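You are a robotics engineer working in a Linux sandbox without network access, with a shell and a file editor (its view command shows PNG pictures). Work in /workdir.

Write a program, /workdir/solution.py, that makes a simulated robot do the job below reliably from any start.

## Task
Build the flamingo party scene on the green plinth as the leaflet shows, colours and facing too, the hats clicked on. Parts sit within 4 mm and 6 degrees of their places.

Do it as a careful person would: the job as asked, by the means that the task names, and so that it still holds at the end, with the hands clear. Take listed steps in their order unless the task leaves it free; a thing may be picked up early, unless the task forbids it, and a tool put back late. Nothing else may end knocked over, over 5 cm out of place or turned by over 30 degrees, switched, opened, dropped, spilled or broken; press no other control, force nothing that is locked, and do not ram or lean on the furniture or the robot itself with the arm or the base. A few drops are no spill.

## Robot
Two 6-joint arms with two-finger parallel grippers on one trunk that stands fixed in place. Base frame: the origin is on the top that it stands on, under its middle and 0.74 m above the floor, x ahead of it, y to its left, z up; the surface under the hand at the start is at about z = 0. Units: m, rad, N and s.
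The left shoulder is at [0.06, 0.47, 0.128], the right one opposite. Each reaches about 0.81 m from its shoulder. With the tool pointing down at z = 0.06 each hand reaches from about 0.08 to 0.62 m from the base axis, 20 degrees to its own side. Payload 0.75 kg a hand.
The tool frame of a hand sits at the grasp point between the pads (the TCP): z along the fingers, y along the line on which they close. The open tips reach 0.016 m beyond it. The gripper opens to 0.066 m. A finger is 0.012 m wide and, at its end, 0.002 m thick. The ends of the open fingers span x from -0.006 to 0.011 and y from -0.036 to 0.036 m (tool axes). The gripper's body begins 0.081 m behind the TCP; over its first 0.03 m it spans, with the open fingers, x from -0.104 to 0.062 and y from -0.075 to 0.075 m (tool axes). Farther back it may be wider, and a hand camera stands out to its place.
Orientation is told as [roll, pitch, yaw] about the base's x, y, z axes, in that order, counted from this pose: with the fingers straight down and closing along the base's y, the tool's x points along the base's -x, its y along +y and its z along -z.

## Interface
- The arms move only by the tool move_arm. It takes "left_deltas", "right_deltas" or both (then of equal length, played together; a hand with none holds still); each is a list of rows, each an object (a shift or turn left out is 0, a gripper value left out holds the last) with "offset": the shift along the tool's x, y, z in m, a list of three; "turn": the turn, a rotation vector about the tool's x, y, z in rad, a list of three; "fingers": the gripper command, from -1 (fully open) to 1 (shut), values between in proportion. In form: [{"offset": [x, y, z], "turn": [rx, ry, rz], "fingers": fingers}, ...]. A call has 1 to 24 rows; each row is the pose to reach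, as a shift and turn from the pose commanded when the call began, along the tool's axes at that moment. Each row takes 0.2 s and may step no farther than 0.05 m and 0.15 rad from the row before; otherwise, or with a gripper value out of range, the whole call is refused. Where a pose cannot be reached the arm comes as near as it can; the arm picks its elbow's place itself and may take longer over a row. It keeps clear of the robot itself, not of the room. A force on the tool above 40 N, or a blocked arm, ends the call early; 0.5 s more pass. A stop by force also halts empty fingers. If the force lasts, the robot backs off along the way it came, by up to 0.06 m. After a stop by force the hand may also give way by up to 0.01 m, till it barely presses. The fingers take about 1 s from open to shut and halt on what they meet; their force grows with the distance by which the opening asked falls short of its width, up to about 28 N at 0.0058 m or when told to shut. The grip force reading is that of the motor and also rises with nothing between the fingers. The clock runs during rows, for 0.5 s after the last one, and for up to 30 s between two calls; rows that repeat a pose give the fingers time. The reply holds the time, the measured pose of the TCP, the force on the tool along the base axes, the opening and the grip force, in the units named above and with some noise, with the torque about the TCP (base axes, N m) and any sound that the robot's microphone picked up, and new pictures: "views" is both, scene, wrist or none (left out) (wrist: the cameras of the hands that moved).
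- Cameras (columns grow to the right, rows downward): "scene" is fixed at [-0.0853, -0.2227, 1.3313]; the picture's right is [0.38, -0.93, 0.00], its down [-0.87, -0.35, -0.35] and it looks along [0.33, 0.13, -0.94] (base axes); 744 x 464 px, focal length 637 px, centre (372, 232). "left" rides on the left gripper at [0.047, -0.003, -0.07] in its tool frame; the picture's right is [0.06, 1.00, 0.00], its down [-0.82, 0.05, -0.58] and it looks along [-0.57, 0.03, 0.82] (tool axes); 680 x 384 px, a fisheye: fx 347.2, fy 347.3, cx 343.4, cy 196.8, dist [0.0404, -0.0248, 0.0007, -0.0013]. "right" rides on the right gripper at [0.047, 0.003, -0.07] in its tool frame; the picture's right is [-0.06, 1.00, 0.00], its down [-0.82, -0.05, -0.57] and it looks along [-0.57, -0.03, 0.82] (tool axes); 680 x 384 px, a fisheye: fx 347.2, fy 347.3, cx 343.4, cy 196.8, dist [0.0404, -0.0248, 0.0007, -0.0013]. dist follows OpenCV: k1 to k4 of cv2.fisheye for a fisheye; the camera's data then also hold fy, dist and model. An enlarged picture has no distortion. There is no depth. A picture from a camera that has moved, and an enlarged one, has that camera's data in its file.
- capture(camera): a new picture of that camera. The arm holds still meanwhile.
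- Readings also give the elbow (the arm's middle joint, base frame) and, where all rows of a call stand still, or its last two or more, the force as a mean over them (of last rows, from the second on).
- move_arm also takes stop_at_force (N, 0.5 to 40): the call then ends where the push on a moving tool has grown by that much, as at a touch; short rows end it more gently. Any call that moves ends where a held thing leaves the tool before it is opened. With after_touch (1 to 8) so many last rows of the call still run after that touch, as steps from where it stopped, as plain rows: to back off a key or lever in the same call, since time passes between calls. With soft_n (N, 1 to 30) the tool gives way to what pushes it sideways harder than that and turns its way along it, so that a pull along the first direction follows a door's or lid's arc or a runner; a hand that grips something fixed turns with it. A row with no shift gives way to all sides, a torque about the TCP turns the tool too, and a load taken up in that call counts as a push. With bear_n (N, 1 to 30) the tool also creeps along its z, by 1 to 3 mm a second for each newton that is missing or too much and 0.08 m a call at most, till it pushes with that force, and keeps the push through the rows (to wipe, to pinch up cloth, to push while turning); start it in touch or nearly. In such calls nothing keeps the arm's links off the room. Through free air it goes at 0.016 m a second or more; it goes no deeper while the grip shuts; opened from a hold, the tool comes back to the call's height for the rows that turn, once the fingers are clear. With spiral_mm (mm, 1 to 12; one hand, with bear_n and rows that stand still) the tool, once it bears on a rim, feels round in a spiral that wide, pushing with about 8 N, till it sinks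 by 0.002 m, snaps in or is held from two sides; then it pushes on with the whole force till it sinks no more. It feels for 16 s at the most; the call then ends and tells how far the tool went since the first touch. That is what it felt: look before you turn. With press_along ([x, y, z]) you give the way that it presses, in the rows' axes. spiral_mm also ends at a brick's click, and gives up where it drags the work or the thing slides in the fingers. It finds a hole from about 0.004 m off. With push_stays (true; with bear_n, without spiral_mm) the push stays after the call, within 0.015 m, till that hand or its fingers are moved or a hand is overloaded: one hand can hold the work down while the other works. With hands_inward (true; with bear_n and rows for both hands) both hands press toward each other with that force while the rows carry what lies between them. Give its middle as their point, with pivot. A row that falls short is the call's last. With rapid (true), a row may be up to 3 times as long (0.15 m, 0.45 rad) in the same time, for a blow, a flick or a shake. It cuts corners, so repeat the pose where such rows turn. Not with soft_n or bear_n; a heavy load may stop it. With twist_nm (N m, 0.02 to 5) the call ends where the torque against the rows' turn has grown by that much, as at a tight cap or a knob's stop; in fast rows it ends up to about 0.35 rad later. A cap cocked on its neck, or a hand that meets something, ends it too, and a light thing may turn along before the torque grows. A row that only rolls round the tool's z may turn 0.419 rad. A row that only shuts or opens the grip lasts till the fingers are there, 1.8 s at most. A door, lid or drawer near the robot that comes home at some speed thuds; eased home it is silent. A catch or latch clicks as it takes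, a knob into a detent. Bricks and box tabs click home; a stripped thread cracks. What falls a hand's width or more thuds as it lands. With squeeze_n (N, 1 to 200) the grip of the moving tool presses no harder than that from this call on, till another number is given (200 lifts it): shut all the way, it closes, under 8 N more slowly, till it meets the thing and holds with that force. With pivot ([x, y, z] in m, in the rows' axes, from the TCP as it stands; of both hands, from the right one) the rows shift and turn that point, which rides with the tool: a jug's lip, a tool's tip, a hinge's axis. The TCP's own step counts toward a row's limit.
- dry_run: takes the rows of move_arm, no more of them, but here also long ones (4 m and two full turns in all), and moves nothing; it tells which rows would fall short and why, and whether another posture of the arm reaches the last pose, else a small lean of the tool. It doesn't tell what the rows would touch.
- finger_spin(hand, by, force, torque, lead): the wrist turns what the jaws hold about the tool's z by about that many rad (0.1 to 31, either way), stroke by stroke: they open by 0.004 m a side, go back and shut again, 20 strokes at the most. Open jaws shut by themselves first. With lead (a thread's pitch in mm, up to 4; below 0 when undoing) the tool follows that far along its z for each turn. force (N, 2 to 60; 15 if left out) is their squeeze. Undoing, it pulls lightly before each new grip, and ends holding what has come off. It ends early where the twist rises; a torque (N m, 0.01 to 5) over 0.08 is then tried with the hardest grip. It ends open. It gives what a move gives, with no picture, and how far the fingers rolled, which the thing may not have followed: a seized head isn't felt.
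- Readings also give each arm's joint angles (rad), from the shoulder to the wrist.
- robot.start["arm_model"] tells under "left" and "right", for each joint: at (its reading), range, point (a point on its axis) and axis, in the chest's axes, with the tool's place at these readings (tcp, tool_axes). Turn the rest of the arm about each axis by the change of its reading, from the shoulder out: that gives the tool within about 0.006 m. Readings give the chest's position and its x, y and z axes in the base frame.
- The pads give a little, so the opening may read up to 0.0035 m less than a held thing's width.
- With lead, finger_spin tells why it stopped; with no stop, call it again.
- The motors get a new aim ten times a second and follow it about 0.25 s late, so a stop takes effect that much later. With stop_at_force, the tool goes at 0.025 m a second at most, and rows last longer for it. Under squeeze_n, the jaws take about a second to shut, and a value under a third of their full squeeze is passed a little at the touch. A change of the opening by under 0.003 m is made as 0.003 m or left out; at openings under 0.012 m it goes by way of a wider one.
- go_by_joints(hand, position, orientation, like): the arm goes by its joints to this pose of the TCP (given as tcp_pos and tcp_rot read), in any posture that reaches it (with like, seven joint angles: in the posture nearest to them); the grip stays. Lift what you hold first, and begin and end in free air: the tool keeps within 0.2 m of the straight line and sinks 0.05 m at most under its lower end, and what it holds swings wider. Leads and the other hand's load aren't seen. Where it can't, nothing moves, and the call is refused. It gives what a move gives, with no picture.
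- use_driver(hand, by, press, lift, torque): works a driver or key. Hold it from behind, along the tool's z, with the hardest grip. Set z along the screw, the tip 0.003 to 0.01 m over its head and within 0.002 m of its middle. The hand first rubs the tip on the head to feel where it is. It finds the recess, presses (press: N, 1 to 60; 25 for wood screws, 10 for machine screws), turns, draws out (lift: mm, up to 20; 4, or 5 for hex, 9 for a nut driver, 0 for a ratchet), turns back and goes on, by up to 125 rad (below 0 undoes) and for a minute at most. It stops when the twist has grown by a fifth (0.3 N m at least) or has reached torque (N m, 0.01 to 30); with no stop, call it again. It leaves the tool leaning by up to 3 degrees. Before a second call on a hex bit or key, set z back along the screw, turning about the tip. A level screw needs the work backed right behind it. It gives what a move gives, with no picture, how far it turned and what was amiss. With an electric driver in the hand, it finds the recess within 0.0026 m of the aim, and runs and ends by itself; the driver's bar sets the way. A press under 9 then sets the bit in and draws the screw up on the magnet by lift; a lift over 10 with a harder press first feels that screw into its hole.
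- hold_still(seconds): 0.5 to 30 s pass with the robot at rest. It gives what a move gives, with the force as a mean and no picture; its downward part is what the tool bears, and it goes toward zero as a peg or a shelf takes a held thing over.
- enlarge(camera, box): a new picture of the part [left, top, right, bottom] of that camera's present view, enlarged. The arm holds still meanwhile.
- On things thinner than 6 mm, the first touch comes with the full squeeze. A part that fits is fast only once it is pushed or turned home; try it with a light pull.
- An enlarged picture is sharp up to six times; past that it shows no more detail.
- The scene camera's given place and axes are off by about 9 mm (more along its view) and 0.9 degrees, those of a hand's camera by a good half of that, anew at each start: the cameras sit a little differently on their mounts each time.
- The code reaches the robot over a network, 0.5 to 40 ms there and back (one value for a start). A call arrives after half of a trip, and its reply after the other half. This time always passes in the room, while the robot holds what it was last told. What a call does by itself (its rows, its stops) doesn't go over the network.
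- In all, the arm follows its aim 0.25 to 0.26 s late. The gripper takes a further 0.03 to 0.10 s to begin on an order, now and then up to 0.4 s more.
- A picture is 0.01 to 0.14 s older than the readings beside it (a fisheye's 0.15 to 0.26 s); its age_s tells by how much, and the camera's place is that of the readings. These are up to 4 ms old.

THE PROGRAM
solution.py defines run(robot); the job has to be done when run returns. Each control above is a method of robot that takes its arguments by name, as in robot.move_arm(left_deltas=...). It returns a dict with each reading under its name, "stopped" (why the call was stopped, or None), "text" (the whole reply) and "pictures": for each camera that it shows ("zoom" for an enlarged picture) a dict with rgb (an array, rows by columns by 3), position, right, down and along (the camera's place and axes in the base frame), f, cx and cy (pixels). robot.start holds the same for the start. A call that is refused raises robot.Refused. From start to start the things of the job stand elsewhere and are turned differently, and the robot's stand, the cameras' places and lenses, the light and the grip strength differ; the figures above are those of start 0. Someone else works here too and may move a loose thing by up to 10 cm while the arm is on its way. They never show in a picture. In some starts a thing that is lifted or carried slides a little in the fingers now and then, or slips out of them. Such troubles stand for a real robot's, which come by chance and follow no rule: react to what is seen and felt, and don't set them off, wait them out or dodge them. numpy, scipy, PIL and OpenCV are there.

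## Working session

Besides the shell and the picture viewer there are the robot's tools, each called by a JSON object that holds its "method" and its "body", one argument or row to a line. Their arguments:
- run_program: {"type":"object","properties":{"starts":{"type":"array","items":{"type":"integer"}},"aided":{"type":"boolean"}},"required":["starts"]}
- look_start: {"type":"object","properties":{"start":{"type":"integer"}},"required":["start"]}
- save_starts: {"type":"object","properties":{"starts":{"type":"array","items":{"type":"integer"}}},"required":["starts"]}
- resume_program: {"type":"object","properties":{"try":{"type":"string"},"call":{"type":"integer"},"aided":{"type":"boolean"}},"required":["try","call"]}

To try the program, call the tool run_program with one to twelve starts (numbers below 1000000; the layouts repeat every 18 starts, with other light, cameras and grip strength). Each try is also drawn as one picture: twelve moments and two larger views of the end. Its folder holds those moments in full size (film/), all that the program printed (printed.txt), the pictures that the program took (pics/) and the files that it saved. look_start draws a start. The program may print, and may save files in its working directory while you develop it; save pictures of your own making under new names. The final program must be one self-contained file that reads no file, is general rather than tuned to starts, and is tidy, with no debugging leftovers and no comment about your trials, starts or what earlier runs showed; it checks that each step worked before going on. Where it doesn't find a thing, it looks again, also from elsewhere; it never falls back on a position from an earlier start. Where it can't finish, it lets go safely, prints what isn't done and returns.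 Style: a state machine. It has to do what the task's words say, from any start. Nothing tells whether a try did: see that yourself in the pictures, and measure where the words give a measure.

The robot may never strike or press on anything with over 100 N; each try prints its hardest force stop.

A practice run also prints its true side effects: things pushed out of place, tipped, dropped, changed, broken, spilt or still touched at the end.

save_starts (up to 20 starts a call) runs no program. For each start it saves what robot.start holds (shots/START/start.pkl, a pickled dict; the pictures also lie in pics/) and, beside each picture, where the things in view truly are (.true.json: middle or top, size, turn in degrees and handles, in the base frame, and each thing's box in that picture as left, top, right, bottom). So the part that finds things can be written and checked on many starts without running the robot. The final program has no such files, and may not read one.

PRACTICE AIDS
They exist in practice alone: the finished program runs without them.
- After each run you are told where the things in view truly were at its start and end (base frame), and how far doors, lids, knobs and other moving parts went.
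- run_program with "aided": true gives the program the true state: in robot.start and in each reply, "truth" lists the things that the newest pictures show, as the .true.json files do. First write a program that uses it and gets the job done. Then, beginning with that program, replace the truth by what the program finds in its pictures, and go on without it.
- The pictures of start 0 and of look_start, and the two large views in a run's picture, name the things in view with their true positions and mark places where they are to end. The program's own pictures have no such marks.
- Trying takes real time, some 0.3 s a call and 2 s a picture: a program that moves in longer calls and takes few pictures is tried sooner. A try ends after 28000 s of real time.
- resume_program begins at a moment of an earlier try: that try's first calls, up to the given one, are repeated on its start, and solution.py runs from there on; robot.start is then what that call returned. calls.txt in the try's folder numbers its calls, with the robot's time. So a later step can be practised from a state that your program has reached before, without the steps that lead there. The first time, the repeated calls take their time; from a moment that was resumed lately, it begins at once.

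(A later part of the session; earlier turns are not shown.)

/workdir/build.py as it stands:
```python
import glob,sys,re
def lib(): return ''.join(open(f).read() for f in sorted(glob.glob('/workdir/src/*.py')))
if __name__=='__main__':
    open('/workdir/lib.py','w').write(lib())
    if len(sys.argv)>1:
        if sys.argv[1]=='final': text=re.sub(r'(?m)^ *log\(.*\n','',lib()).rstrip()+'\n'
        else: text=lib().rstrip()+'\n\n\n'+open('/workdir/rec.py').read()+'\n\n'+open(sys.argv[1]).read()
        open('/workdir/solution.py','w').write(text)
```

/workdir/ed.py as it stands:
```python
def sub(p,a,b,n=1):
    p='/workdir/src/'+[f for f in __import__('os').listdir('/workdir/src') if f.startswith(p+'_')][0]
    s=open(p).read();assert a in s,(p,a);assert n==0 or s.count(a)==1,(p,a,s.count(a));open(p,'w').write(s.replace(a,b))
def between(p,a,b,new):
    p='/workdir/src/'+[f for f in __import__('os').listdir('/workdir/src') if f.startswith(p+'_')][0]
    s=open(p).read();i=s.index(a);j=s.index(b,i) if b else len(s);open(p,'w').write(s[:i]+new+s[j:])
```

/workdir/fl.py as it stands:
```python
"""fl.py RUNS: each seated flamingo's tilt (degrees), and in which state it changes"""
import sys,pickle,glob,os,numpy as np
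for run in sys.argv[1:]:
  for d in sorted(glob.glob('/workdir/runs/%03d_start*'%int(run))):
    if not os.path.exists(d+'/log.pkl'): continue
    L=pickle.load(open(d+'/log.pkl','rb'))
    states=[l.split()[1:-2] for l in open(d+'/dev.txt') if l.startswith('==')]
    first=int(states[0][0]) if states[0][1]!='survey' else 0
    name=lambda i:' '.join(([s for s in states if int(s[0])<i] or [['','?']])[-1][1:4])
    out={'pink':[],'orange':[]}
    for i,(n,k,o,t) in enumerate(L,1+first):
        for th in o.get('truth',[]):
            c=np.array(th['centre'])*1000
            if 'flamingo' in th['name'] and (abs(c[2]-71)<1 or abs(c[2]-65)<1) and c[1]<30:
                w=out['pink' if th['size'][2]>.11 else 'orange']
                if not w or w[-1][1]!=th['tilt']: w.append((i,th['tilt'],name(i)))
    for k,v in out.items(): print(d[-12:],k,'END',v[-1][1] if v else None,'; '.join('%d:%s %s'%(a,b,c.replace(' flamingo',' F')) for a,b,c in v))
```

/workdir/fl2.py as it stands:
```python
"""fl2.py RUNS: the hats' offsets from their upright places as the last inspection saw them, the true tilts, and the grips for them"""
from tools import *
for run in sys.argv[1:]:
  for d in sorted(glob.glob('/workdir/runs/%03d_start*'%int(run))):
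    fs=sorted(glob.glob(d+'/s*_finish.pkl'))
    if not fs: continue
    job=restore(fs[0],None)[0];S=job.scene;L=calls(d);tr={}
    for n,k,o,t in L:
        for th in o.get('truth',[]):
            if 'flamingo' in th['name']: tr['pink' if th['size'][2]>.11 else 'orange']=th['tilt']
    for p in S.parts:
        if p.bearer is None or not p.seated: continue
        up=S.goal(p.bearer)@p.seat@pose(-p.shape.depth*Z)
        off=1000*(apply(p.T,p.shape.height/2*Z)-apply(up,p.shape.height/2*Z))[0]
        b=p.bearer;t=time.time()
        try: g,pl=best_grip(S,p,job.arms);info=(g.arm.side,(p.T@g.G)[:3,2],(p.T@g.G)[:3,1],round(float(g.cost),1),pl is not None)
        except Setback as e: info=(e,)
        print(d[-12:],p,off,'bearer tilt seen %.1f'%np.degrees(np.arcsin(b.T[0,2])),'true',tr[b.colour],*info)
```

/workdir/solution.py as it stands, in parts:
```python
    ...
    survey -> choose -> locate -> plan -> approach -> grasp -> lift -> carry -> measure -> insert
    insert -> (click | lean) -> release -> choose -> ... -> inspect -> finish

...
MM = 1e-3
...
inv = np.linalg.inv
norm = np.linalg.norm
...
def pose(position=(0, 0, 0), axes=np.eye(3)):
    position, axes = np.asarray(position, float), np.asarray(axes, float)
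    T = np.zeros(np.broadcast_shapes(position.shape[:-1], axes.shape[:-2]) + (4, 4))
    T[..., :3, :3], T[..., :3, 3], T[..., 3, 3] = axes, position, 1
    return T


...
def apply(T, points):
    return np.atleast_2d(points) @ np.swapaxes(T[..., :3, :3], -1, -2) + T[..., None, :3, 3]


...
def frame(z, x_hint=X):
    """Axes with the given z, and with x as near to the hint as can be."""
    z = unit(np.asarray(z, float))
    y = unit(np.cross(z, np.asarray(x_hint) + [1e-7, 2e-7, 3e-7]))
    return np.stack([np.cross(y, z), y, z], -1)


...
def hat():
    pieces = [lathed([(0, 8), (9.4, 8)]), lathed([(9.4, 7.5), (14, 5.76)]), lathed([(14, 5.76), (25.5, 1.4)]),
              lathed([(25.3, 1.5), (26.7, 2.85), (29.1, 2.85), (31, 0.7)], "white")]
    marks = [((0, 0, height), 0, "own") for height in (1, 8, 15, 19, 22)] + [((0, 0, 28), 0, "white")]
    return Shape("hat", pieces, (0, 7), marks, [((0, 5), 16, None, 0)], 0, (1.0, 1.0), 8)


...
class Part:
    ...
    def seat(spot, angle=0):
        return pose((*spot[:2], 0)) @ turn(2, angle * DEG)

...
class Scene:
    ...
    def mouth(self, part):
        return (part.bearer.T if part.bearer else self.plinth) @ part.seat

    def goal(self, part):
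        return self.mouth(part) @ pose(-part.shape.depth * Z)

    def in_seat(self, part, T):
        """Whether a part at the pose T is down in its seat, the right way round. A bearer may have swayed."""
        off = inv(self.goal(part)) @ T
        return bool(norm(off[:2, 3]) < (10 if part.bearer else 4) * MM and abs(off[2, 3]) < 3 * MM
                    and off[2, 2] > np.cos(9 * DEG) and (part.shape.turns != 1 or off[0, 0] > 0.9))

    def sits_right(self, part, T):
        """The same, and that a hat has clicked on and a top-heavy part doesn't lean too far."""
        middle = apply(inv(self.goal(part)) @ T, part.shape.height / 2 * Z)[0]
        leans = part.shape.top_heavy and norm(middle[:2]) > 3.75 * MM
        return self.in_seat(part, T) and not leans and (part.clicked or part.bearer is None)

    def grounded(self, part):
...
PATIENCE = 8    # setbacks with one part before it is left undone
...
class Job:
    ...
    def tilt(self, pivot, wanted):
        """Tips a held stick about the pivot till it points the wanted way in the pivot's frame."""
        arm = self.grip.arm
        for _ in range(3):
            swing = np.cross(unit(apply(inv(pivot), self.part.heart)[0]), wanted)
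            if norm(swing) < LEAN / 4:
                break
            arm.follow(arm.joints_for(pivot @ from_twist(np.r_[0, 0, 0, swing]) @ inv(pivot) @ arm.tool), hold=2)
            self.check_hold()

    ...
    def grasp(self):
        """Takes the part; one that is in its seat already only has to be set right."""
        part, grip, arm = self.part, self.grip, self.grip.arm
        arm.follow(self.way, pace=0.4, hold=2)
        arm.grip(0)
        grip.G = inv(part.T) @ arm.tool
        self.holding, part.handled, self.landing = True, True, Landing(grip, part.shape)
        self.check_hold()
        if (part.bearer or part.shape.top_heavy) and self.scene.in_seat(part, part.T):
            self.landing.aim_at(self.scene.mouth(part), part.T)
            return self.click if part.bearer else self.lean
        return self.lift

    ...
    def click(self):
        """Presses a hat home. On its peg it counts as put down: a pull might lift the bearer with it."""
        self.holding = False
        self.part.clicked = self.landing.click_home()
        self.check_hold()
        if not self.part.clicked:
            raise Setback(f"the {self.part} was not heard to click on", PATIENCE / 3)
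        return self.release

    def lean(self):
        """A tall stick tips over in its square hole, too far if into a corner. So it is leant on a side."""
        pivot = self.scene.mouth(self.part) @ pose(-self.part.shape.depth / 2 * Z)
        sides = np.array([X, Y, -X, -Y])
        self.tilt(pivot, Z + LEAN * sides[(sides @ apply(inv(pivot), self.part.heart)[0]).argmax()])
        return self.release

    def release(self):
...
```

```bash
cd /workdir && python3 - <<'E'
from ed import *
sub('h','''        """The same, and that a hat has clicked on and a top-heavy part doesn't lean too far."""
        middle = apply(inv(self.goal(part)) @ T, part.shape.height / 2 * Z)[0]
        leans = part.shape.top_heavy and norm(middle[:2]) > 3.75 * MM
        return self.in_seat(part, T) and not leans and (part.clicked or part.bearer is None)
''','''        """The same, and that a top-heavy part doesn't lean too far, and a hat is clicked on an upright bearer."""
        upright = (self.goal(part.bearer) if part.bearer else self.plinth) @ part.seat
        aside = norm(apply(inv(upright) @ T, part.shape.height / 2 * Z)[0, :2])
        if part.bearer:
            return self.in_seat(part, T) and part.clicked and aside < 3 * MM
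        return self.in_seat(part, T) and (aside < 3.75 * MM or not part.shape.top_heavy)
''')
sub('k','''            return self.click if part.bearer else self.lean
''','''            return self.straighten if part.clicked else self.click if part.bearer else self.lean
''')
sub('k','''was not heard to click on", PATIENCE / 3)
        return self.release
''','''was not heard to click on", PATIENCE / 3)
        return self.straighten

    def straighten(self):
        """A flamingo that stays tipped in its slot takes its hat too far aside. So it is set upright by the hat."""
        part, bearer = self.part, self.part.bearer
        self.holding, bearer.T = False, self.scene.goal(bearer)
        self.tilt(self.scene.mouth(part) @ pose((bearer.shape.depth / 2 - part.seat[2, 3]) * Z), Z)
        return self.release
''')
sub('k','''"""Tips a held stick about the pivot till it points the wanted way in the pivot's frame."""''','''"""Tips the held part about the pivot till it lies the wanted way from there, in the pivot's frame."""''')
sub('a','''insert -> (click | lean) -> release''','''insert -> (click -> straighten | lean) -> release''')
E
cat exp/full.py; python3 build.py exp/full.py && python3 lint.py
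```

```text
RESUME=None
def main(robot):
    if RESUME: job,name=restore(RESUME,robot);state=getattr(job,name);[a.read(robot.start) for a in job.arms]
    else: job=Job(robot);state=job.survey
    while state:
        try: state=step(job,state,robot)
        except Setback as s:
            log('!! SETBACK',s);state=job.after(s)
        except (ValueError, IndexError, cv2.error) as e:
            log('!! SETBACK EXC',repr(e),traceback.format_exc());state=job.after(Setback(f"a reckoning failed: {e}"))
        if job.setbacks>25 and state and not job.finishing: state=job.finish
    if job.scene: save((job,'choose',CALLS[0]),'s%04d_end.pkl'%CALLS[0]);log('END setbacks %.1f'%job.setbacks)
    job.report()
unused globals ['run']
unused attrs []
unknown attrs ['Refused', 'cache', 'capture', 'enlarge', 'start', 'x']
long lines []
```

```bash
cd /workdir && for s in 101 100; do ls runs/036_start$s/s*_inspect.pkl; tail -3 runs/036_start$s/calls.txt | cut -c1-150; grep "^==" runs/036_start$s/dev.txt | tail -4; done; sed "s#^RESUME=None#RESUME='$(ls /workdir/runs/036_start101/s*_inspect.pkl | tail -1)'#" exp/full.py > exp/res.py && head -1 exp/res.py && python3 build.py exp/res.py && tail -12 rec.py
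```

```text
runs/036_start101/s0273_inspect.pkl
runs/036_start101/s0763_inspect.pkl
775 1425.8 s move_arm
776 1425.8 s enlarge
777 1430.6 s move_arm
== 763 choose pale backdrop t=1399 cpu=99
== 763 inspect None t=1399 cpu=99
== 776 choose None t=1426 cpu=100
== 776 finish None t=1426 cpu=100
runs/036_start100/s0654_inspect.pkl
runs/036_start100/s0816_inspect.pkl
827 1555.3 s move_arm
828 1555.3 s enlarge
829 1559.6 s move_arm
== 816 choose pale backdrop t=1530 cpu=106
== 816 inspect None t=1530 cpu=106
== 828 choose None t=1555 cpu=107
== 828 finish None t=1555 cpu=107
RESUME='/workdir/runs/036_start101/s0763_inspect.pkl'
    return job,name
def step(job,state,robot):
    """runs one state, logging and saving"""
    robot.tag=state.__name__;t=time.process_time()
    if job.scene is not None: save((job,state.__name__,CALLS[0]),'s%04d_%s.pkl'%(CALLS[0],state.__name__))
    log('==',CALLS[0],state.__name__,job.part,'t=%.0f cpu=%.0f'%(robot.__dict__.get('t',0),t))
    return state()
def run(robot):
    np.set_printoptions(precision=2,suppress=True,linewidth=200)
    try: main(Rec(robot))
    except Exception: log(traceback.format_exc()); print(traceback.format_exc()[-600:])
    finally: pickle.dump(LOG,open('log.pkl','wb'))
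```

{"method": "resume_program", "body": {
  "try": "036_start101",
  "call": 763,
  "aided": true
}}

```text
start 101: the program ran to its end; ended at 1493 s after 48 calls; force stops 0; side effects: none; picture: runs/047_start101/film.png
truly, at the start (base frame, m): flamingo figure middle [0.427, 0.23, 0.067], turned -90.0 degrees; flamingo figure middle [0.427, 0.15, 0.061], turned -90.0 degrees; balloon bunch middle [0.377, 0.23, 0.03], turned -90.0 degrees; balloon bunch middle [0.377, 0.15, 0.03], turned -90.0 degrees; balloon bunch middle [0.327, 0.19, 0.03], turned -90.0 degrees; backdrop middle [0.477, 0.19, 0.091], turned -90.0 degrees; tall balloon middle [0.427, -0.346, 0.065], turned -90.0 degrees; tall balloon middle [0.468, -0.223, 0.065], turned -90.0 degrees; short balloon middle [0.382, -0.305, 0.045], turned -90.0 degrees; short balloon middle [0.487, -0.413, 0.007], turned 83.0 degrees; tall balloon middle [0.466, -0.304, 0.065], turned -90.0 degrees; tall balloon middle [0.428, -0.264, 0.065], turned -90.0 degrees; short balloon middle [0.455, -0.122, 0.013], turned 49.0 degrees; short balloon middle [0.336, -0.205, 0.024], turned 84.0 degrees; toy present middle [0.226, -0.327, 0.02], turned 25.0 degrees; toy present middle [0.229, -0.204, 0.02], turned 37.0 degrees
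truly, at the end (base frame, m): flamingo figure middle [0.324, -0.008, 0.071], turned -90.0 degrees; flamingo figure middle [0.324, -0.078, 0.065], turned 90.0 degrees; balloon bunch middle [0.266, 0.018, 0.034], turned -90.0 degrees; balloon bunch middle [0.294, -0.044, 0.034], turned -90.0 degrees; balloon bunch middle [0.266, -0.106, 0.034], turned -90.0 degrees; backdrop middle [0.36, -0.044, 0.095], turned -90.0 degrees; tall balloon middle [0.356, 0.038, 0.069], turned -28.0 degrees; tall balloon middle [0.334, 0.07, 0.069], turned -8.0 degrees; short balloon middle [0.312, 0.039, 0.049], turned -15.0 degrees; short balloon middle [0.285, 0.067, 0.049], turned -97.0 degrees; tall balloon middle [0.355, -0.132, 0.069], turned -76.0 degrees; tall balloon middle [0.331, -0.156, 0.069], turned -75.0 degrees; short balloon middle [0.308, -0.125, 0.049], turned 80.0 degrees; short balloon middle [0.284, -0.155, 0.049], turned -104.0 degrees; toy present middle [0.265, -0.028, 0.026], turned 90.0 degrees; toy present middle [0.266, -0.062, 0.026], turned 89.0 degrees
The scene is built.
```

```bash
cd /workdir && grep -v "   hover" runs/047_start101/dev.txt | sed 's/  */ /g' | grep -v "^inspect .*\(balloon\|bunch\|present\)" | cut -c1-200; python3 fl.py 47
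```

```text
== 763 inspect None t=0 cpu=1
inspect orange flamingo 0.833 [ 0.27 -0.42 0.35 -0.55 -0.97 -2.24]
inspect pink flamingo 0.884 [-0.33 -0.5 0.48 -2.83 48.5 0.43]
inspect yellow hat 0.823 [ -0.01 -0.22 -0.23 -7.76 -1.45 1301.92]
inspect teal hat 0.844 [ 0.08 -0.06 -0.21 -8.63 -0.56 1567.12]
inspect pale backdrop 0.818 [-0.49 0.38 0.24 0.21 33.88 0.66]
== 776 choose None t=1426 cpu=2
== 776 locate yellow hat t=1426 cpu=2
found yellow hat 0.756 [314.6 -22.93 128.92] [-0.04 0. 1. ]
== 781 plan yellow hat t=1438 cpu=4
grip right [ 3.14 3.14 -7.22] [ 0.24 0.24 -0.94] 23.0 2.218 False
== 781 approach yellow hat t=1438 cpu=4
approach 0.679 0.773 [-0.15 0.22 0.02]
== 784 grasp yellow hat t=1444 cpu=4
grasp error [ 0.18 -0.35 0.38 1.77 2.89 -2.79]
width 0.013 33.1
== 786 straighten yellow hat t=1448 cpu=4
tilt [ 5.13 -0.59 110. ] [ -5.33 -46.58 0. ]
tilt [ 0.36 -0.28 109.64] [-2.55 -3.27 0. ]
== 787 release yellow hat t=1449 cpu=4
sits yellow hat 0.0 [ 0. 0. 0. 0. 0. -0.]
!! SETBACK the yellow hat was not seen in its seat
== 791 recover yellow hat t=1454 cpu=5
== 794 choose yellow hat t=1457 cpu=5
== 794 locate yellow hat t=1457 cpu=5
found yellow hat 0.771 [320.03 -23.27 129.26] [-0. -0. 1.]
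== 800 choose yellow hat t=1470 cpu=6
== 800 inspect None t=1470 cpu=6
inspect orange flamingo 0.852 [ 0.39 -0.47 0.29 0.3 -0.99 -1.43]
inspect pink flamingo 0.901 [-0.25 -0.33 0.29 -2.19 0.52 -1.49]
inspect yellow hat 0.8 [ -0.08 -0. -0.2 -1.04 1.86 -3138.46]
inspect teal hat 0.818 [ 0.18 -0.06 -0.16 -9.33 -3.39 1566.33]
inspect pale backdrop 0.806 [-0.09 0.44 0.43 1.52 31.21 2.32]
== 810 choose None t=1489 cpu=7
== 810 finish None t=1489 cpu=7
END setbacks 1.6
047_start101 pink END 0 764:3 inspect None; 787:1 straighten yellow hat; 789:0 release yellow hat
047_start101 orange END 0 764:0 inspect None
```

```bash
cd /workdir && python3 build.py exp/full.py && cp -r src bak/035
```

```text
(no output)
```

{"method": "run_program", "body": {
  "starts": [127,128,129,130,131,132,133,134,135,136,137,138],
  "aided": true
}}

```text
start 127: the program ran to its end; ended at 1335 s after 733 calls; force stops 0; side effects: none; picture: runs/048_start127/film.png
truly, at the start (base frame, m): flamingo figure middle [0.427, 0.23, 0.067], turned -90.0 degrees; flamingo figure middle [0.427, 0.15, 0.061], turned -90.0 degrees; balloon bunch middle [0.377, 0.23, 0.03], turned -90.0 degrees; balloon bunch middle [0.377, 0.15, 0.03], turned -90.0 degrees; balloon bunch middle [0.327, 0.19, 0.03], turned -90.0 degrees; backdrop middle [0.477, 0.19, 0.091], turned -90.0 degrees; tall balloon middle [0.427, -0.346, 0.065], turned -90.0 degrees; tall balloon middle [0.468, -0.223, 0.065], turned -90.0 degrees; short balloon middle [0.421, -0.385, 0.007], turned 81.0 degrees; short balloon middle [0.33, -0.305, 0.027], turned -51.0 degrees; tall balloon middle [0.466, -0.304, 0.065], turned -90.0 degrees; tall balloon middle [0.428, -0.264, 0.065], turned -90.0 degrees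; short balloon middle [0.424, -0.17, 0.013], turned 35.0 degrees; short balloon middle [0.514, -0.083, 0.011], turned -119.0 degrees; toy present middle [0.214, -0.357, 0.02], turned -32.0 degrees; toy present middle [0.289, -0.194, 0.02], turned -26.0 degrees
truly, at the end (base frame, m): flamingo figure middle [0.324, -0.008, 0.071], turned -90.0 degrees; flamingo figure middle [0.323, -0.079, 0.065], turned 90.0 degrees; balloon bunch middle [0.266, 0.018, 0.034], turned -90.0 degrees; balloon bunch middle [0.294, -0.045, 0.034], turned -91.0 degrees; balloon bunch middle [0.266, -0.106, 0.034], turned -90.0 degrees; backdrop middle [0.355, -0.044, 0.095], turned -90.0 degrees; tall balloon middle [0.357, 0.038, 0.069], turned -59.0 degrees; tall balloon middle [0.333, 0.064, 0.069], turned -15.0 degrees; short balloon middle [0.31, 0.036, 0.049], turned -177.0 degrees; short balloon middle [0.285, 0.064, 0.049], turned -65.0 degrees; tall balloon middle [0.359, -0.131, 0.069], turned -75.0 degrees; tall balloon middle [0.335, -0.16, 0.069], turned -73.0 degrees; short balloon middle [0.31, -0.128, 0.049], turned -171.0 degrees; short balloon middle [0.285, -0.155, 0.049], turned 102.0 degrees; toy present middle [0.265, -0.028, 0.026], turned 0.0 degrees; toy present middle [0.265, -0.062, 0.026], turned -1.0 degrees
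The scene is built.

start 128: the program ran to its end; ended at 1255 s after 704 calls; force stops 0; side effects: none; picture: runs/048_start128/film.png
truly, at the start (base frame, m): flamingo figure middle [0.427, 0.23, 0.067], turned -90.0 degrees; flamingo figure middle [0.427, 0.15, 0.061], turned -90.0 degrees; balloon bunch middle [0.377, 0.23, 0.03], turned -90.0 degrees; balloon bunch middle [0.377, 0.15, 0.03], turned -90.0 degrees; balloon bunch middle [0.327, 0.19, 0.03], turned -90.0 degrees; backdrop middle [0.477, 0.19, 0.091], turned -90.0 degrees; tall balloon middle [0.427, -0.346, 0.065], turned -90.0 degrees; tall balloon middle [0.468, -0.223, 0.065], turned -90.0 degrees; short balloon middle [0.519, -0.308, 0.009], turned 18.0 degrees; short balloon middle [0.371, -0.415, 0.007], turned -83.0 degrees; tall balloon middle [0.466, -0.304, 0.065], turned -90.0 degrees; tall balloon middle [0.428, -0.264, 0.065], turned -90.0 degrees; short balloon middle [0.444, -0.118, 0.013], turned 137.0 degrees; short balloon middle [0.49, 0.005, 0.013], turned -26.0 degrees; toy present middle [0.302, -0.318, 0.02], turned -111.0 degrees; toy present middle [0.115, -0.157, 0.014], turned 80.0 degrees
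truly, at the end (base frame, m): flamingo figure middle [0.324, -0.009, 0.071], turned -90.0 degrees; flamingo figure middle [0.323, -0.079, 0.065], turned 90.0 degrees; balloon bunch middle [0.265, 0.017, 0.034], turned -90.0 degrees; balloon bunch middle [0.294, -0.045, 0.034], turned -90.0 degrees; balloon bunch middle [0.266, -0.107, 0.034], turned -90.0 degrees; backdrop middle [0.357, -0.044, 0.095], turned -90.0 degrees; tall balloon middle [0.355, 0.038, 0.069], turned -83.0 degrees; tall balloon middle [0.333, 0.07, 0.069], turned -140.0 degrees; short balloon middle [0.309, 0.036, 0.049], turned -154.0 degrees; short balloon middle [0.284, 0.065, 0.049], turned 3.0 degrees; tall balloon middle [0.355, -0.133, 0.069], turned -75.0 degrees; tall balloon middle [0.331, -0.157, 0.069], turned -75.0 degrees; short balloon middle [0.31, -0.125, 0.049], turned 65.0 degrees; short balloon middle [0.284, -0.155, 0.049], turned 100.0 degrees; toy present middle [0.266, -0.028, 0.026], turned -90.0 degrees; toy present middle [0.266, -0.062, 0.026], turned 90.0 degrees
The scene is built.

start 129: the program ran to its end; ended at 1430 s after 775 calls; force stops 0; side effects: none; picture: runs/048_start129/film.png
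truly, at the start (base frame, m): flamingo figure middle [0.427, 0.23, 0.067], turned -90.0 degrees; flamingo figure middle [0.427, 0.15, 0.061], turned -90.0 degrees; balloon bunch middle [0.377, 0.23, 0.03], turned -90.0 degrees; balloon bunch middle [0.377, 0.15, 0.03], turned -90.0 degrees; balloon bunch middle [0.327, 0.19, 0.03], turned -90.0 degrees; backdrop middle [0.477, 0.19, 0.091], turned -90.0 degrees; tall balloon middle [0.427, -0.346, 0.065], turned -90.0 degrees; tall balloon middle [0.468, -0.223, 0.065], turned -90.0 degrees; short balloon middle [0.523, -0.395, 0.007], turned 104.0 degrees; short balloon middle [0.35, -0.385, 0.007], turned -79.0 degrees; tall balloon middle [0.466, -0.304, 0.065], turned -90.0 degrees; tall balloon middle [0.428, -0.264, 0.065], turned -90.0 degrees; short balloon middle [0.465, -0.065, 0.013], turned -32.0 degrees; short balloon middle [0.407, -0.149, 0.013], turned -29.0 degrees; toy present middle [0.261, -0.391, 0.008], turned -4.0 degrees; toy present middle [0.185, -0.173, 0.014], turned 91.0 degrees
truly, at the end (base frame, m): flamingo figure middle [0.324, -0.009, 0.071], turned -90.0 degrees; flamingo figure middle [0.323, -0.079, 0.065], turned 90.0 degrees; balloon bunch middle [0.266, 0.017, 0.034], turned -90.0 degrees; balloon bunch middle [0.293, -0.045, 0.034], turned -90.0 degrees; balloon bunch middle [0.266, -0.107, 0.034], turned -90.0 degrees; backdrop middle [0.359, -0.045, 0.095], turned -90.0 degrees; tall balloon middle [0.353, 0.041, 0.069], turned -102.0 degrees; tall balloon middle [0.336, 0.068, 0.069], turned -34.0 degrees; short balloon middle [0.308, 0.039, 0.049], turned -172.0 degrees; short balloon middle [0.286, 0.065, 0.049], turned 122.0 degrees; tall balloon middle [0.358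, -0.13, 0.069], turned -75.0 degrees; tall balloon middle [0.331, -0.157, 0.069], turned -76.0 degrees; short balloon middle [0.31, -0.127, 0.049], turned 178.0 degrees; short balloon middle [0.286, -0.156, 0.049], turned 115.0 degrees; toy present middle [0.265, -0.027, 0.026], turned 90.0 degrees; toy present middle [0.266, -0.063, 0.026], turned 90.0 degrees
The scene is built.

start 130: the program ran to its end; ended at 1392 s after 766 calls; force stops 0; side effects: none; picture: runs/048_start130/film.png
truly, at the start (base frame, m): flamingo figure middle [0.427, 0.23, 0.067], turned -90.0 degrees; flamingo figure middle [0.427, 0.15, 0.061], turned -90.0 degrees; balloon bunch middle [0.377, 0.23, 0.03], turned -90.0 degrees; balloon bunch middle [0.377, 0.15, 0.03], turned -90.0 degrees; balloon bunch middle [0.327, 0.19, 0.03], turned -90.0 degrees; backdrop middle [0.477, 0.19, 0.091], turned -90.0 degrees; tall balloon middle [0.427, -0.346, 0.065], turned -90.0 degrees; tall balloon middle [0.468, -0.223, 0.065], turned -90.0 degrees; short balloon middle [0.5, -0.369, 0.009], turned -31.0 degrees; short balloon middle [0.34, -0.377, 0.01], turned 72.0 degrees; tall balloon middle [0.466, -0.304, 0.065], turned -90.0 degrees; tall balloon middle [0.428, -0.264, 0.065], turned -90.0 degrees; short balloon middle [0.321, -0.234, 0.023], turned 136.0 degrees; short balloon middle [0.416, 0.024, 0.013], turned -128.0 degrees; toy present middle [0.221, -0.329, 0.02], turned 26.0 degrees; toy present middle [0.221, -0.2, 0.02], turned -114.0 degrees
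truly, at the end (base frame, m): flamingo figure middle [0.324, -0.009, 0.071], turned -90.0 degrees; flamingo figure middle [0.324, -0.078, 0.065], turned 90.0 degrees; balloon bunch middle [0.266, 0.017, 0.034], turned -90.0 degrees; balloon bunch middle [0.294, -0.045, 0.034], turned -90.0 degrees; balloon bunch middle [0.266, -0.107, 0.034], turned -90.0 degrees; backdrop middle [0.356, -0.045, 0.095], turned -90.0 degrees; tall balloon middle [0.358, 0.04, 0.069], turned -60.0 degrees; tall balloon middle [0.336, 0.068, 0.069], turned -113.0 degrees; short balloon middle [0.31, 0.037, 0.049], turned 143.0 degrees; short balloon middle [0.285, 0.066, 0.049], turned -174.0 degrees; tall balloon middle [0.353, -0.13, 0.069], turned -80.0 degrees; tall balloon middle [0.334, -0.159, 0.069], turned -65.0 degrees; short balloon middle [0.31, -0.127, 0.049], turned 98.0 degrees; short balloon middle [0.286, -0.155, 0.049], turned 120.0 degrees; toy present middle [0.265, -0.029, 0.026], turned 90.0 degrees; toy present middle [0.265, -0.062, 0.026], turned -91.0 degrees
The scene is built.

start 131: the program ran to its end; ended at 1431 s after 794 calls; force stops 0; side effects: none; picture: runs/048_start131/film.png
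truly, at the start (base frame, m): flamingo figure middle [0.427, 0.23, 0.067], turned -90.0 degrees; flamingo figure middle [0.427, 0.15, 0.061], turned -90.0 degrees; balloon bunch middle [0.377, 0.23, 0.03], turned -90.0 degrees; balloon bunch middle [0.377, 0.15, 0.03], turned -90.0 degrees; balloon bunch middle [0.327, 0.19, 0.03], turned -90.0 degrees; backdrop middle [0.477, 0.19, 0.091], turned -90.0 degrees; tall balloon middle [0.426, -0.346, 0.065], turned -90.0 degrees; tall balloon middle [0.468, -0.224, 0.065], turned -90.0 degrees; short balloon middle [0.505, -0.356, 0.012], turned 177.0 degrees; short balloon middle [0.302, -0.266, 0.013], turned 164.0 degrees; tall balloon middle [0.466, -0.304, 0.065], turned -90.0 degrees; tall balloon middle [0.427, -0.264, 0.065], turned -90.0 degrees; short balloon middle [0.342, -0.265, 0.045], turned -90.0 degrees; short balloon middle [0.46, 0.026, 0.013], turned -59.0 degrees; toy present middle [0.291, -0.408, 0.014], turned 65.0 degrees; toy present middle [0.282, -0.195, 0.02], turned -125.0 degrees
truly, at the end (base frame, m): flamingo figure middle [0.324, -0.01, 0.071], turned -90.0 degrees; flamingo figure middle [0.323, -0.079, 0.065], turned 90.0 degrees; balloon bunch middle [0.265, 0.015, 0.034], turned -90.0 degrees; balloon bunch middle [0.293, -0.046, 0.034], turned -90.0 degrees; balloon bunch middle [0.265, -0.108, 0.034], turned -89.0 degrees; backdrop middle [0.357, -0.046, 0.095], turned -90.0 degrees; tall balloon middle [0.356, 0.037, 0.069], turned -29.0 degrees; tall balloon middle [0.333, 0.063, 0.069], turned -14.0 degrees; short balloon middle [0.308, 0.038, 0.049], turned -41.0 degrees; short balloon middle [0.286, 0.066, 0.049], turned 76.0 degrees; tall balloon middle [0.355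, -0.134, 0.069], turned -74.0 degrees; tall balloon middle [0.334, -0.161, 0.069], turned -74.0 degrees; short balloon middle [0.31, -0.128, 0.049], turned -59.0 degrees; short balloon middle [0.286, -0.156, 0.049], turned 89.0 degrees; toy present middle [0.265, -0.03, 0.026], turned -180.0 degrees; toy present middle [0.265, -0.064, 0.026], turned -90.0 degrees
The scene is built.

start 132: the program ran to its end; ended at 1396 s after 781 calls; force stops 0; side effects: none; picture: runs/048_start132/film.png
truly, at the start (base frame, m): flamingo figure middle [0.427, 0.23, 0.067], turned -90.0 degrees; flamingo figure middle [0.427, 0.15, 0.061], turned -90.0 degrees; balloon bunch middle [0.377, 0.23, 0.03], turned -90.0 degrees; balloon bunch middle [0.377, 0.15, 0.03], turned -90.0 degrees; balloon bunch middle [0.327, 0.19, 0.03], turned -90.0 degrees; backdrop middle [0.477, 0.19, 0.091], turned -90.0 degrees; tall balloon middle [0.427, -0.346, 0.065], turned -90.0 degrees; tall balloon middle [0.468, -0.223, 0.065], turned -90.0 degrees; short balloon middle [0.354, -0.31, 0.029], turned -162.0 degrees; short balloon middle [0.301, -0.26, 0.013], turned -30.0 degrees; tall balloon middle [0.466, -0.304, 0.065], turned -90.0 degrees; tall balloon middle [0.428, -0.264, 0.065], turned -90.0 degrees; short balloon middle [0.489, 0.006, 0.013], turned -155.0 degrees; short balloon middle [0.438, -0.09, 0.013], turned 80.0 degrees; toy present middle [0.202, -0.386, 0.014], turned -46.0 degrees; toy present middle [0.133, -0.163, 0.014], turned -53.0 degrees
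truly, at the end (base frame, m): flamingo figure middle [0.324, -0.008, 0.071], turned -91.0 degrees; flamingo figure middle [0.323, -0.078, 0.065], turned 90.0 degrees; balloon bunch middle [0.266, 0.018, 0.034], turned -91.0 degrees; balloon bunch middle [0.294, -0.044, 0.034], turned -90.0 degrees; balloon bunch middle [0.265, -0.106, 0.034], turned -90.0 degrees; backdrop middle [0.358, -0.044, 0.095], turned -90.0 degrees; tall balloon middle [0.357, 0.038, 0.069], turned -59.0 degrees; tall balloon middle [0.336, 0.07, 0.068], turned -97.0 degrees; short balloon middle [0.31, 0.038, 0.049], turned -73.0 degrees; short balloon middle [0.287, 0.064, 0.049], turned 108.0 degrees; tall balloon middle [0.355, -0.132, 0.069], turned -75.0 degrees; tall balloon middle [0.331, -0.156, 0.069], turned -75.0 degrees; short balloon middle [0.308, -0.124, 0.049], turned 75.0 degrees; short balloon middle [0.285, -0.154, 0.049], turned 91.0 degrees; toy present middle [0.265, -0.027, 0.026], turned 0.0 degrees; toy present middle [0.265, -0.061, 0.026], turned 0.0 degrees
The scene is built.

start 133: the program ran to its end; ended at 1368 s after 738 calls; force stops 0; side effects: none; picture: runs/048_start133/film.png
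truly, at the start (base frame, m): flamingo figure middle [0.427, 0.23, 0.067], turned -90.0 degrees; flamingo figure middle [0.427, 0.15, 0.061], turned -90.0 degrees; balloon bunch middle [0.377, 0.23, 0.03], turned -90.0 degrees; balloon bunch middle [0.377, 0.15, 0.03], turned -90.0 degrees; balloon bunch middle [0.327, 0.19, 0.03], turned -90.0 degrees; backdrop middle [0.477, 0.19, 0.091], turned -90.0 degrees; tall balloon middle [0.427, -0.346, 0.065], turned -90.0 degrees; tall balloon middle [0.468, -0.223, 0.065], turned -90.0 degrees; short balloon middle [0.502, -0.381, 0.009], turned -33.0 degrees; short balloon middle [0.345, -0.387, 0.007], turned 91.0 degrees; tall balloon middle [0.466, -0.304, 0.065], turned -90.0 degrees; tall balloon middle [0.428, -0.264, 0.065], turned -90.0 degrees; short balloon middle [0.48, -0.147, 0.013], turned 33.0 degrees; short balloon middle [0.426, 0.025, 0.013], turned -13.0 degrees; toy present middle [0.209, -0.384, 0.014], turned -31.0 degrees; toy present middle [0.181, -0.222, 0.008], turned 93.0 degrees
truly, at the end (base frame, m): flamingo figure middle [0.324, -0.009, 0.071], turned -90.0 degrees; flamingo figure middle [0.324, -0.078, 0.065], turned 90.0 degrees; balloon bunch middle [0.266, 0.017, 0.034], turned -90.0 degrees; balloon bunch middle [0.294, -0.044, 0.034], turned -90.0 degrees; balloon bunch middle [0.266, -0.106, 0.034], turned -90.0 degrees; backdrop middle [0.355, -0.045, 0.095], turned -90.0 degrees; tall balloon middle [0.358, 0.038, 0.068], turned -60.0 degrees; tall balloon middle [0.331, 0.067, 0.069], turned -90.0 degrees; short balloon middle [0.31, 0.037, 0.049], turned 174.0 degrees; short balloon middle [0.285, 0.063, 0.049], turned 105.0 degrees; tall balloon middle [0.353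, -0.13, 0.069], turned -75.0 degrees; tall balloon middle [0.331, -0.156, 0.069], turned -60.0 degrees; short balloon middle [0.31, -0.125, 0.049], turned -159.0 degrees; short balloon middle [0.286, -0.155, 0.049], turned 119.0 degrees; toy present middle [0.265, -0.028, 0.026], turned 0.0 degrees; toy present middle [0.266, -0.062, 0.026], turned -86.0 degrees
The scene is built.

start 134: the program ran to its end; ended at 1340 s after 746 calls; force stops 0; side effects: none; picture: runs/048_start134/film.png
truly, at the start (base frame, m): flamingo figure middle [0.427, 0.23, 0.067], turned -90.0 degrees; flamingo figure middle [0.427, 0.15, 0.061], turned -90.0 degrees; balloon bunch middle [0.377, 0.23, 0.03], turned -90.0 degrees; balloon bunch middle [0.377, 0.15, 0.03], turned -90.0 degrees; balloon bunch middle [0.327, 0.19, 0.03], turned -90.0 degrees; backdrop middle [0.477, 0.19, 0.091], turned -90.0 degrees; tall balloon middle [0.426, -0.346, 0.065], turned -90.0 degrees; tall balloon middle [0.468, -0.224, 0.065], turned -90.0 degrees; short balloon middle [0.301, -0.271, 0.013], turned 13.0 degrees; short balloon middle [0.322, -0.372, 0.011], turned -114.0 degrees; tall balloon middle [0.466, -0.304, 0.065], turned -90.0 degrees; tall balloon middle [0.427, -0.264, 0.065], turned -90.0 degrees; short balloon middle [0.466, 0.063, 0.013], turned -49.0 degrees; short balloon middle [0.466, -0.026, 0.013], turned 45.0 degrees; toy present middle [0.183, -0.381, 0.008], turned -31.0 degrees; toy present middle [0.17, -0.225, 0.014], turned -123.0 degrees
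truly, at the end (base frame, m): flamingo figure middle [0.323, -0.008, 0.071], turned -90.0 degrees; flamingo figure middle [0.323, -0.078, 0.065], turned 90.0 degrees; balloon bunch middle [0.266, 0.018, 0.034], turned -90.0 degrees; balloon bunch middle [0.293, -0.044, 0.034], turned -90.0 degrees; balloon bunch middle [0.265, -0.106, 0.034], turned -90.0 degrees; backdrop middle [0.357, -0.044, 0.095], turned -90.0 degrees; tall balloon middle [0.353, 0.04, 0.069], turned -105.0 degrees; tall balloon middle [0.333, 0.065, 0.069], turned -35.0 degrees; short balloon middle [0.309, 0.039, 0.049], turned -149.0 degrees; short balloon middle [0.284, 0.065, 0.049], turned 99.0 degrees; tall balloon middle [0.354, -0.132, 0.069], turned -75.0 degrees; tall balloon middle [0.336, -0.156, 0.069], turned -74.0 degrees; short balloon middle [0.308, -0.126, 0.049], turned 82.0 degrees; short balloon middle [0.284, -0.155, 0.049], turned 109.0 degrees; toy present middle [0.265, -0.028, 0.026], turned 179.0 degrees; toy present middle [0.265, -0.062, 0.026], turned -91.0 degrees
The scene is built.

start 135: the program ran to its end; ended at 1278 s after 702 calls; force stops 0; side effects: none; picture: runs/048_start135/film.png
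truly, at the start (base frame, m): flamingo figure middle [0.427, 0.23, 0.067], turned -90.0 degrees; flamingo figure middle [0.427, 0.15, 0.061], turned -90.0 degrees; balloon bunch middle [0.377, 0.23, 0.03], turned -90.0 degrees; balloon bunch middle [0.377, 0.15, 0.03], turned -90.0 degrees; balloon bunch middle [0.327, 0.19, 0.03], turned -90.0 degrees; backdrop middle [0.477, 0.19, 0.091], turned -90.0 degrees; tall balloon middle [0.427, -0.346, 0.065], turned -90.0 degrees; tall balloon middle [0.468, -0.223, 0.065], turned -90.0 degrees; short balloon middle [0.321, -0.365, 0.012], turned -134.0 degrees; short balloon middle [0.52, -0.365, 0.011], turned -155.0 degrees; tall balloon middle [0.466, -0.304, 0.065], turned -90.0 degrees; tall balloon middle [0.428, -0.264, 0.065], turned -90.0 degrees; short balloon middle [0.499, 0.007, 0.011], turned 82.0 degrees; short balloon middle [0.432, -0.137, 0.013], turned 35.0 degrees; toy present middle [0.229, -0.414, 0.014], turned 161.0 degrees; toy present middle [0.216, -0.181, 0.02], turned 28.0 degrees
truly, at the end (base frame, m): flamingo figure middle [0.324, -0.009, 0.071], turned -90.0 degrees; flamingo figure middle [0.324, -0.078, 0.065], turned 90.0 degrees; balloon bunch middle [0.266, 0.018, 0.034], turned -90.0 degrees; balloon bunch middle [0.294, -0.044, 0.034], turned -90.0 degrees; balloon bunch middle [0.266, -0.106, 0.034], turned -90.0 degrees; backdrop middle [0.36, -0.044, 0.095], turned -90.0 degrees; tall balloon middle [0.357, 0.038, 0.069], turned -58.0 degrees; tall balloon middle [0.334, 0.065, 0.069], turned -27.0 degrees; short balloon middle [0.311, 0.036, 0.049], turned 119.0 degrees; short balloon middle [0.286, 0.066, 0.049], turned 76.0 degrees; tall balloon middle [0.356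, -0.133, 0.069], turned -75.0 degrees; tall balloon middle [0.337, -0.157, 0.069], turned -76.0 degrees; short balloon middle [0.309, -0.126, 0.049], turned 46.0 degrees; short balloon middle [0.286, -0.155, 0.049], turned 93.0 degrees; toy present middle [0.266, -0.028, 0.026], turned -90.0 degrees; toy present middle [0.266, -0.062, 0.026], turned 89.0 degrees
The scene is built.

start 136: the program ran to its end; ended at 1521 s after 816 calls; force stops 0; side effects: none; picture: runs/048_start136/film.png
truly, at the start (base frame, m): flamingo figure middle [0.427, 0.23, 0.067], turned -90.0 degrees; flamingo figure middle [0.427, 0.15, 0.061], turned -90.0 degrees; balloon bunch middle [0.377, 0.23, 0.03], turned -90.0 degrees; balloon bunch middle [0.377, 0.15, 0.03], turned -90.0 degrees; balloon bunch middle [0.327, 0.19, 0.03], turned -90.0 degrees; backdrop middle [0.477, 0.19, 0.091], turned -90.0 degrees; tall balloon middle [0.427, -0.346, 0.065], turned -90.0 degrees; tall balloon middle [0.468, -0.223, 0.065], turned -90.0 degrees; short balloon middle [0.507, -0.319, 0.012], turned -159.0 degrees; short balloon middle [0.309, -0.369, 0.009], turned 25.0 degrees; tall balloon middle [0.466, -0.304, 0.065], turned -90.0 degrees; tall balloon middle [0.428, -0.264, 0.065], turned -90.0 degrees; short balloon middle [0.461, -0.157, 0.013], turned 80.0 degrees; short balloon middle [0.477, 0.069, 0.013], turned -137.0 degrees; toy present middle [0.253, -0.363, 0.02], turned 104.0 degrees; toy present middle [0.24, -0.27, 0.02], turned -48.0 degrees
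truly, at the end (base frame, m): flamingo figure middle [0.323, -0.009, 0.071], turned -90.0 degrees; flamingo figure middle [0.323, -0.079, 0.065], turned 90.0 degrees; balloon bunch middle [0.266, 0.017, 0.034], turned -90.0 degrees; balloon bunch middle [0.294, -0.044, 0.034], turned -90.0 degrees; balloon bunch middle [0.265, -0.106, 0.034], turned -90.0 degrees; backdrop middle [0.356, -0.044, 0.095], turned -90.0 degrees; tall balloon middle [0.358, 0.038, 0.068], turned -59.0 degrees; tall balloon middle [0.336, 0.065, 0.068], turned -90.0 degrees; short balloon middle [0.31, 0.037, 0.049], turned -169.0 degrees; short balloon middle [0.287, 0.066, 0.049], turned 152.0 degrees; tall balloon middle [0.355, -0.133, 0.069], turned -75.0 degrees; tall balloon middle [0.333, -0.159, 0.069], turned -71.0 degrees; short balloon middle [0.311, -0.125, 0.049], turned 127.0 degrees; short balloon middle [0.286, -0.155, 0.049], turned 105.0 degrees; toy present middle [0.265, -0.028, 0.026], turned -180.0 degrees; toy present middle [0.266, -0.062, 0.026], turned 89.0 degrees
The scene is built.

start 137: the program ran to its end; ended at 1317 s after 722 calls; force stops 0; side effects: none; picture: runs/048_start137/film.png
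truly, at the start (base frame, m): flamingo figure middle [0.427, 0.23, 0.067], turned -90.0 degrees; flamingo figure middle [0.427, 0.15, 0.061], turned -90.0 degrees; balloon bunch middle [0.377, 0.23, 0.03], turned -90.0 degrees; balloon bunch middle [0.377, 0.15, 0.03], turned -90.0 degrees; balloon bunch middle [0.327, 0.19, 0.03], turned -90.0 degrees; backdrop middle [0.477, 0.19, 0.091], turned -90.0 degrees; tall balloon middle [0.427, -0.346, 0.065], turned -90.0 degrees; tall balloon middle [0.468, -0.223, 0.065], turned -90.0 degrees; short balloon middle [0.382, -0.305, 0.045], turned -90.0 degrees; short balloon middle [0.487, -0.413, 0.007], turned 83.0 degrees; tall balloon middle [0.466, -0.304, 0.065], turned -90.0 degrees; tall balloon middle [0.428, -0.264, 0.065], turned -90.0 degrees; short balloon middle [0.455, -0.122, 0.013], turned 49.0 degrees; short balloon middle [0.336, -0.205, 0.024], turned 84.0 degrees; toy present middle [0.226, -0.327, 0.02], turned 25.0 degrees; toy present middle [0.229, -0.204, 0.02], turned 37.0 degrees
truly, at the end (base frame, m): flamingo figure middle [0.324, -0.009, 0.071], turned -90.0 degrees; flamingo figure middle [0.323, -0.079, 0.065], turned 90.0 degrees; balloon bunch middle [0.266, 0.017, 0.034], turned -90.0 degrees; balloon bunch middle [0.293, -0.045, 0.034], turned -90.0 degrees; balloon bunch middle [0.265, -0.107, 0.034], turned -90.0 degrees; backdrop middle [0.358, -0.045, 0.095], turned -90.0 degrees; tall balloon middle [0.353, 0.042, 0.068], turned -58.0 degrees; tall balloon middle [0.333, 0.065, 0.069], turned 4.0 degrees; short balloon middle [0.309, 0.035, 0.049], turned -67.0 degrees; short balloon middle [0.286, 0.065, 0.049], turned -115.0 degrees; tall balloon middle [0.353, -0.13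, 0.069], turned -76.0 degrees; tall balloon middle [0.333, -0.159, 0.069], turned -60.0 degrees; short balloon middle [0.309, -0.128, 0.049], turned 72.0 degrees; short balloon middle [0.286, -0.157, 0.049], turned -104.0 degrees; toy present middle [0.266, -0.028, 0.026], turned 90.0 degrees; toy present middle [0.265, -0.062, 0.026], turned 89.0 degrees
The scene is built.

start 138: the program ran to its end; ended at 1345 s after 743 calls; force stops 0; side effects: none; picture: runs/048_start138/film.png
truly, at the start (base frame, m): flamingo figure middle [0.427, 0.23, 0.067], turned -90.0 degrees; flamingo figure middle [0.427, 0.15, 0.061], turned -90.0 degrees; balloon bunch middle [0.377, 0.23, 0.03], turned -90.0 degrees; balloon bunch middle [0.377, 0.15, 0.03], turned -90.0 degrees; balloon bunch middle [0.327, 0.19, 0.03], turned -90.0 degrees; backdrop middle [0.477, 0.19, 0.091], turned -90.0 degrees; tall balloon middle [0.426, -0.346, 0.065], turned -90.0 degrees; tall balloon middle [0.468, -0.224, 0.065], turned -90.0 degrees; short balloon middle [0.349, -0.408, 0.007], turned -101.0 degrees; short balloon middle [0.508, -0.355, 0.009], turned 134.0 degrees; tall balloon middle [0.466, -0.304, 0.065], turned -90.0 degrees; tall balloon middle [0.427, -0.264, 0.065], turned -90.0 degrees; short balloon middle [0.428, -0.125, 0.013], turned 74.0 degrees; short balloon middle [0.518, -0.152, 0.01], turned -30.0 degrees; toy present middle [0.276, -0.279, 0.02], turned 69.0 degrees; toy present middle [0.164, -0.18, 0.014], turned -20.0 degrees
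truly, at the end (base frame, m): flamingo figure middle [0.324, -0.009, 0.071], turned -91.0 degrees; flamingo figure middle [0.323, -0.079, 0.065], turned 90.0 degrees; balloon bunch middle [0.266, 0.017, 0.034], turned -90.0 degrees; balloon bunch middle [0.294, -0.045, 0.034], turned -90.0 degrees; balloon bunch middle [0.266, -0.106, 0.034], turned -90.0 degrees; backdrop middle [0.36, -0.045, 0.095], turned -90.0 degrees; tall balloon middle [0.357, 0.038, 0.069], turned -59.0 degrees; tall balloon middle [0.333, 0.065, 0.069], turned -3.0 degrees; short balloon middle [0.308, 0.036, 0.049], turned 5.0 degrees; short balloon middle [0.286, 0.065, 0.049], turned 41.0 degrees; tall balloon middle [0.355, -0.133, 0.069], turned -75.0 degrees; tall balloon middle [0.334, -0.16, 0.069], turned -74.0 degrees; short balloon middle [0.309, -0.127, 0.049], turned 80.0 degrees; short balloon middle [0.285, -0.155, 0.049], turned -121.0 degrees; toy present middle [0.265, -0.028, 0.026], turned 90.0 degrees; toy present middle [0.265, -0.062, 0.026], turned -1.0 degrees
The scene is built.
```

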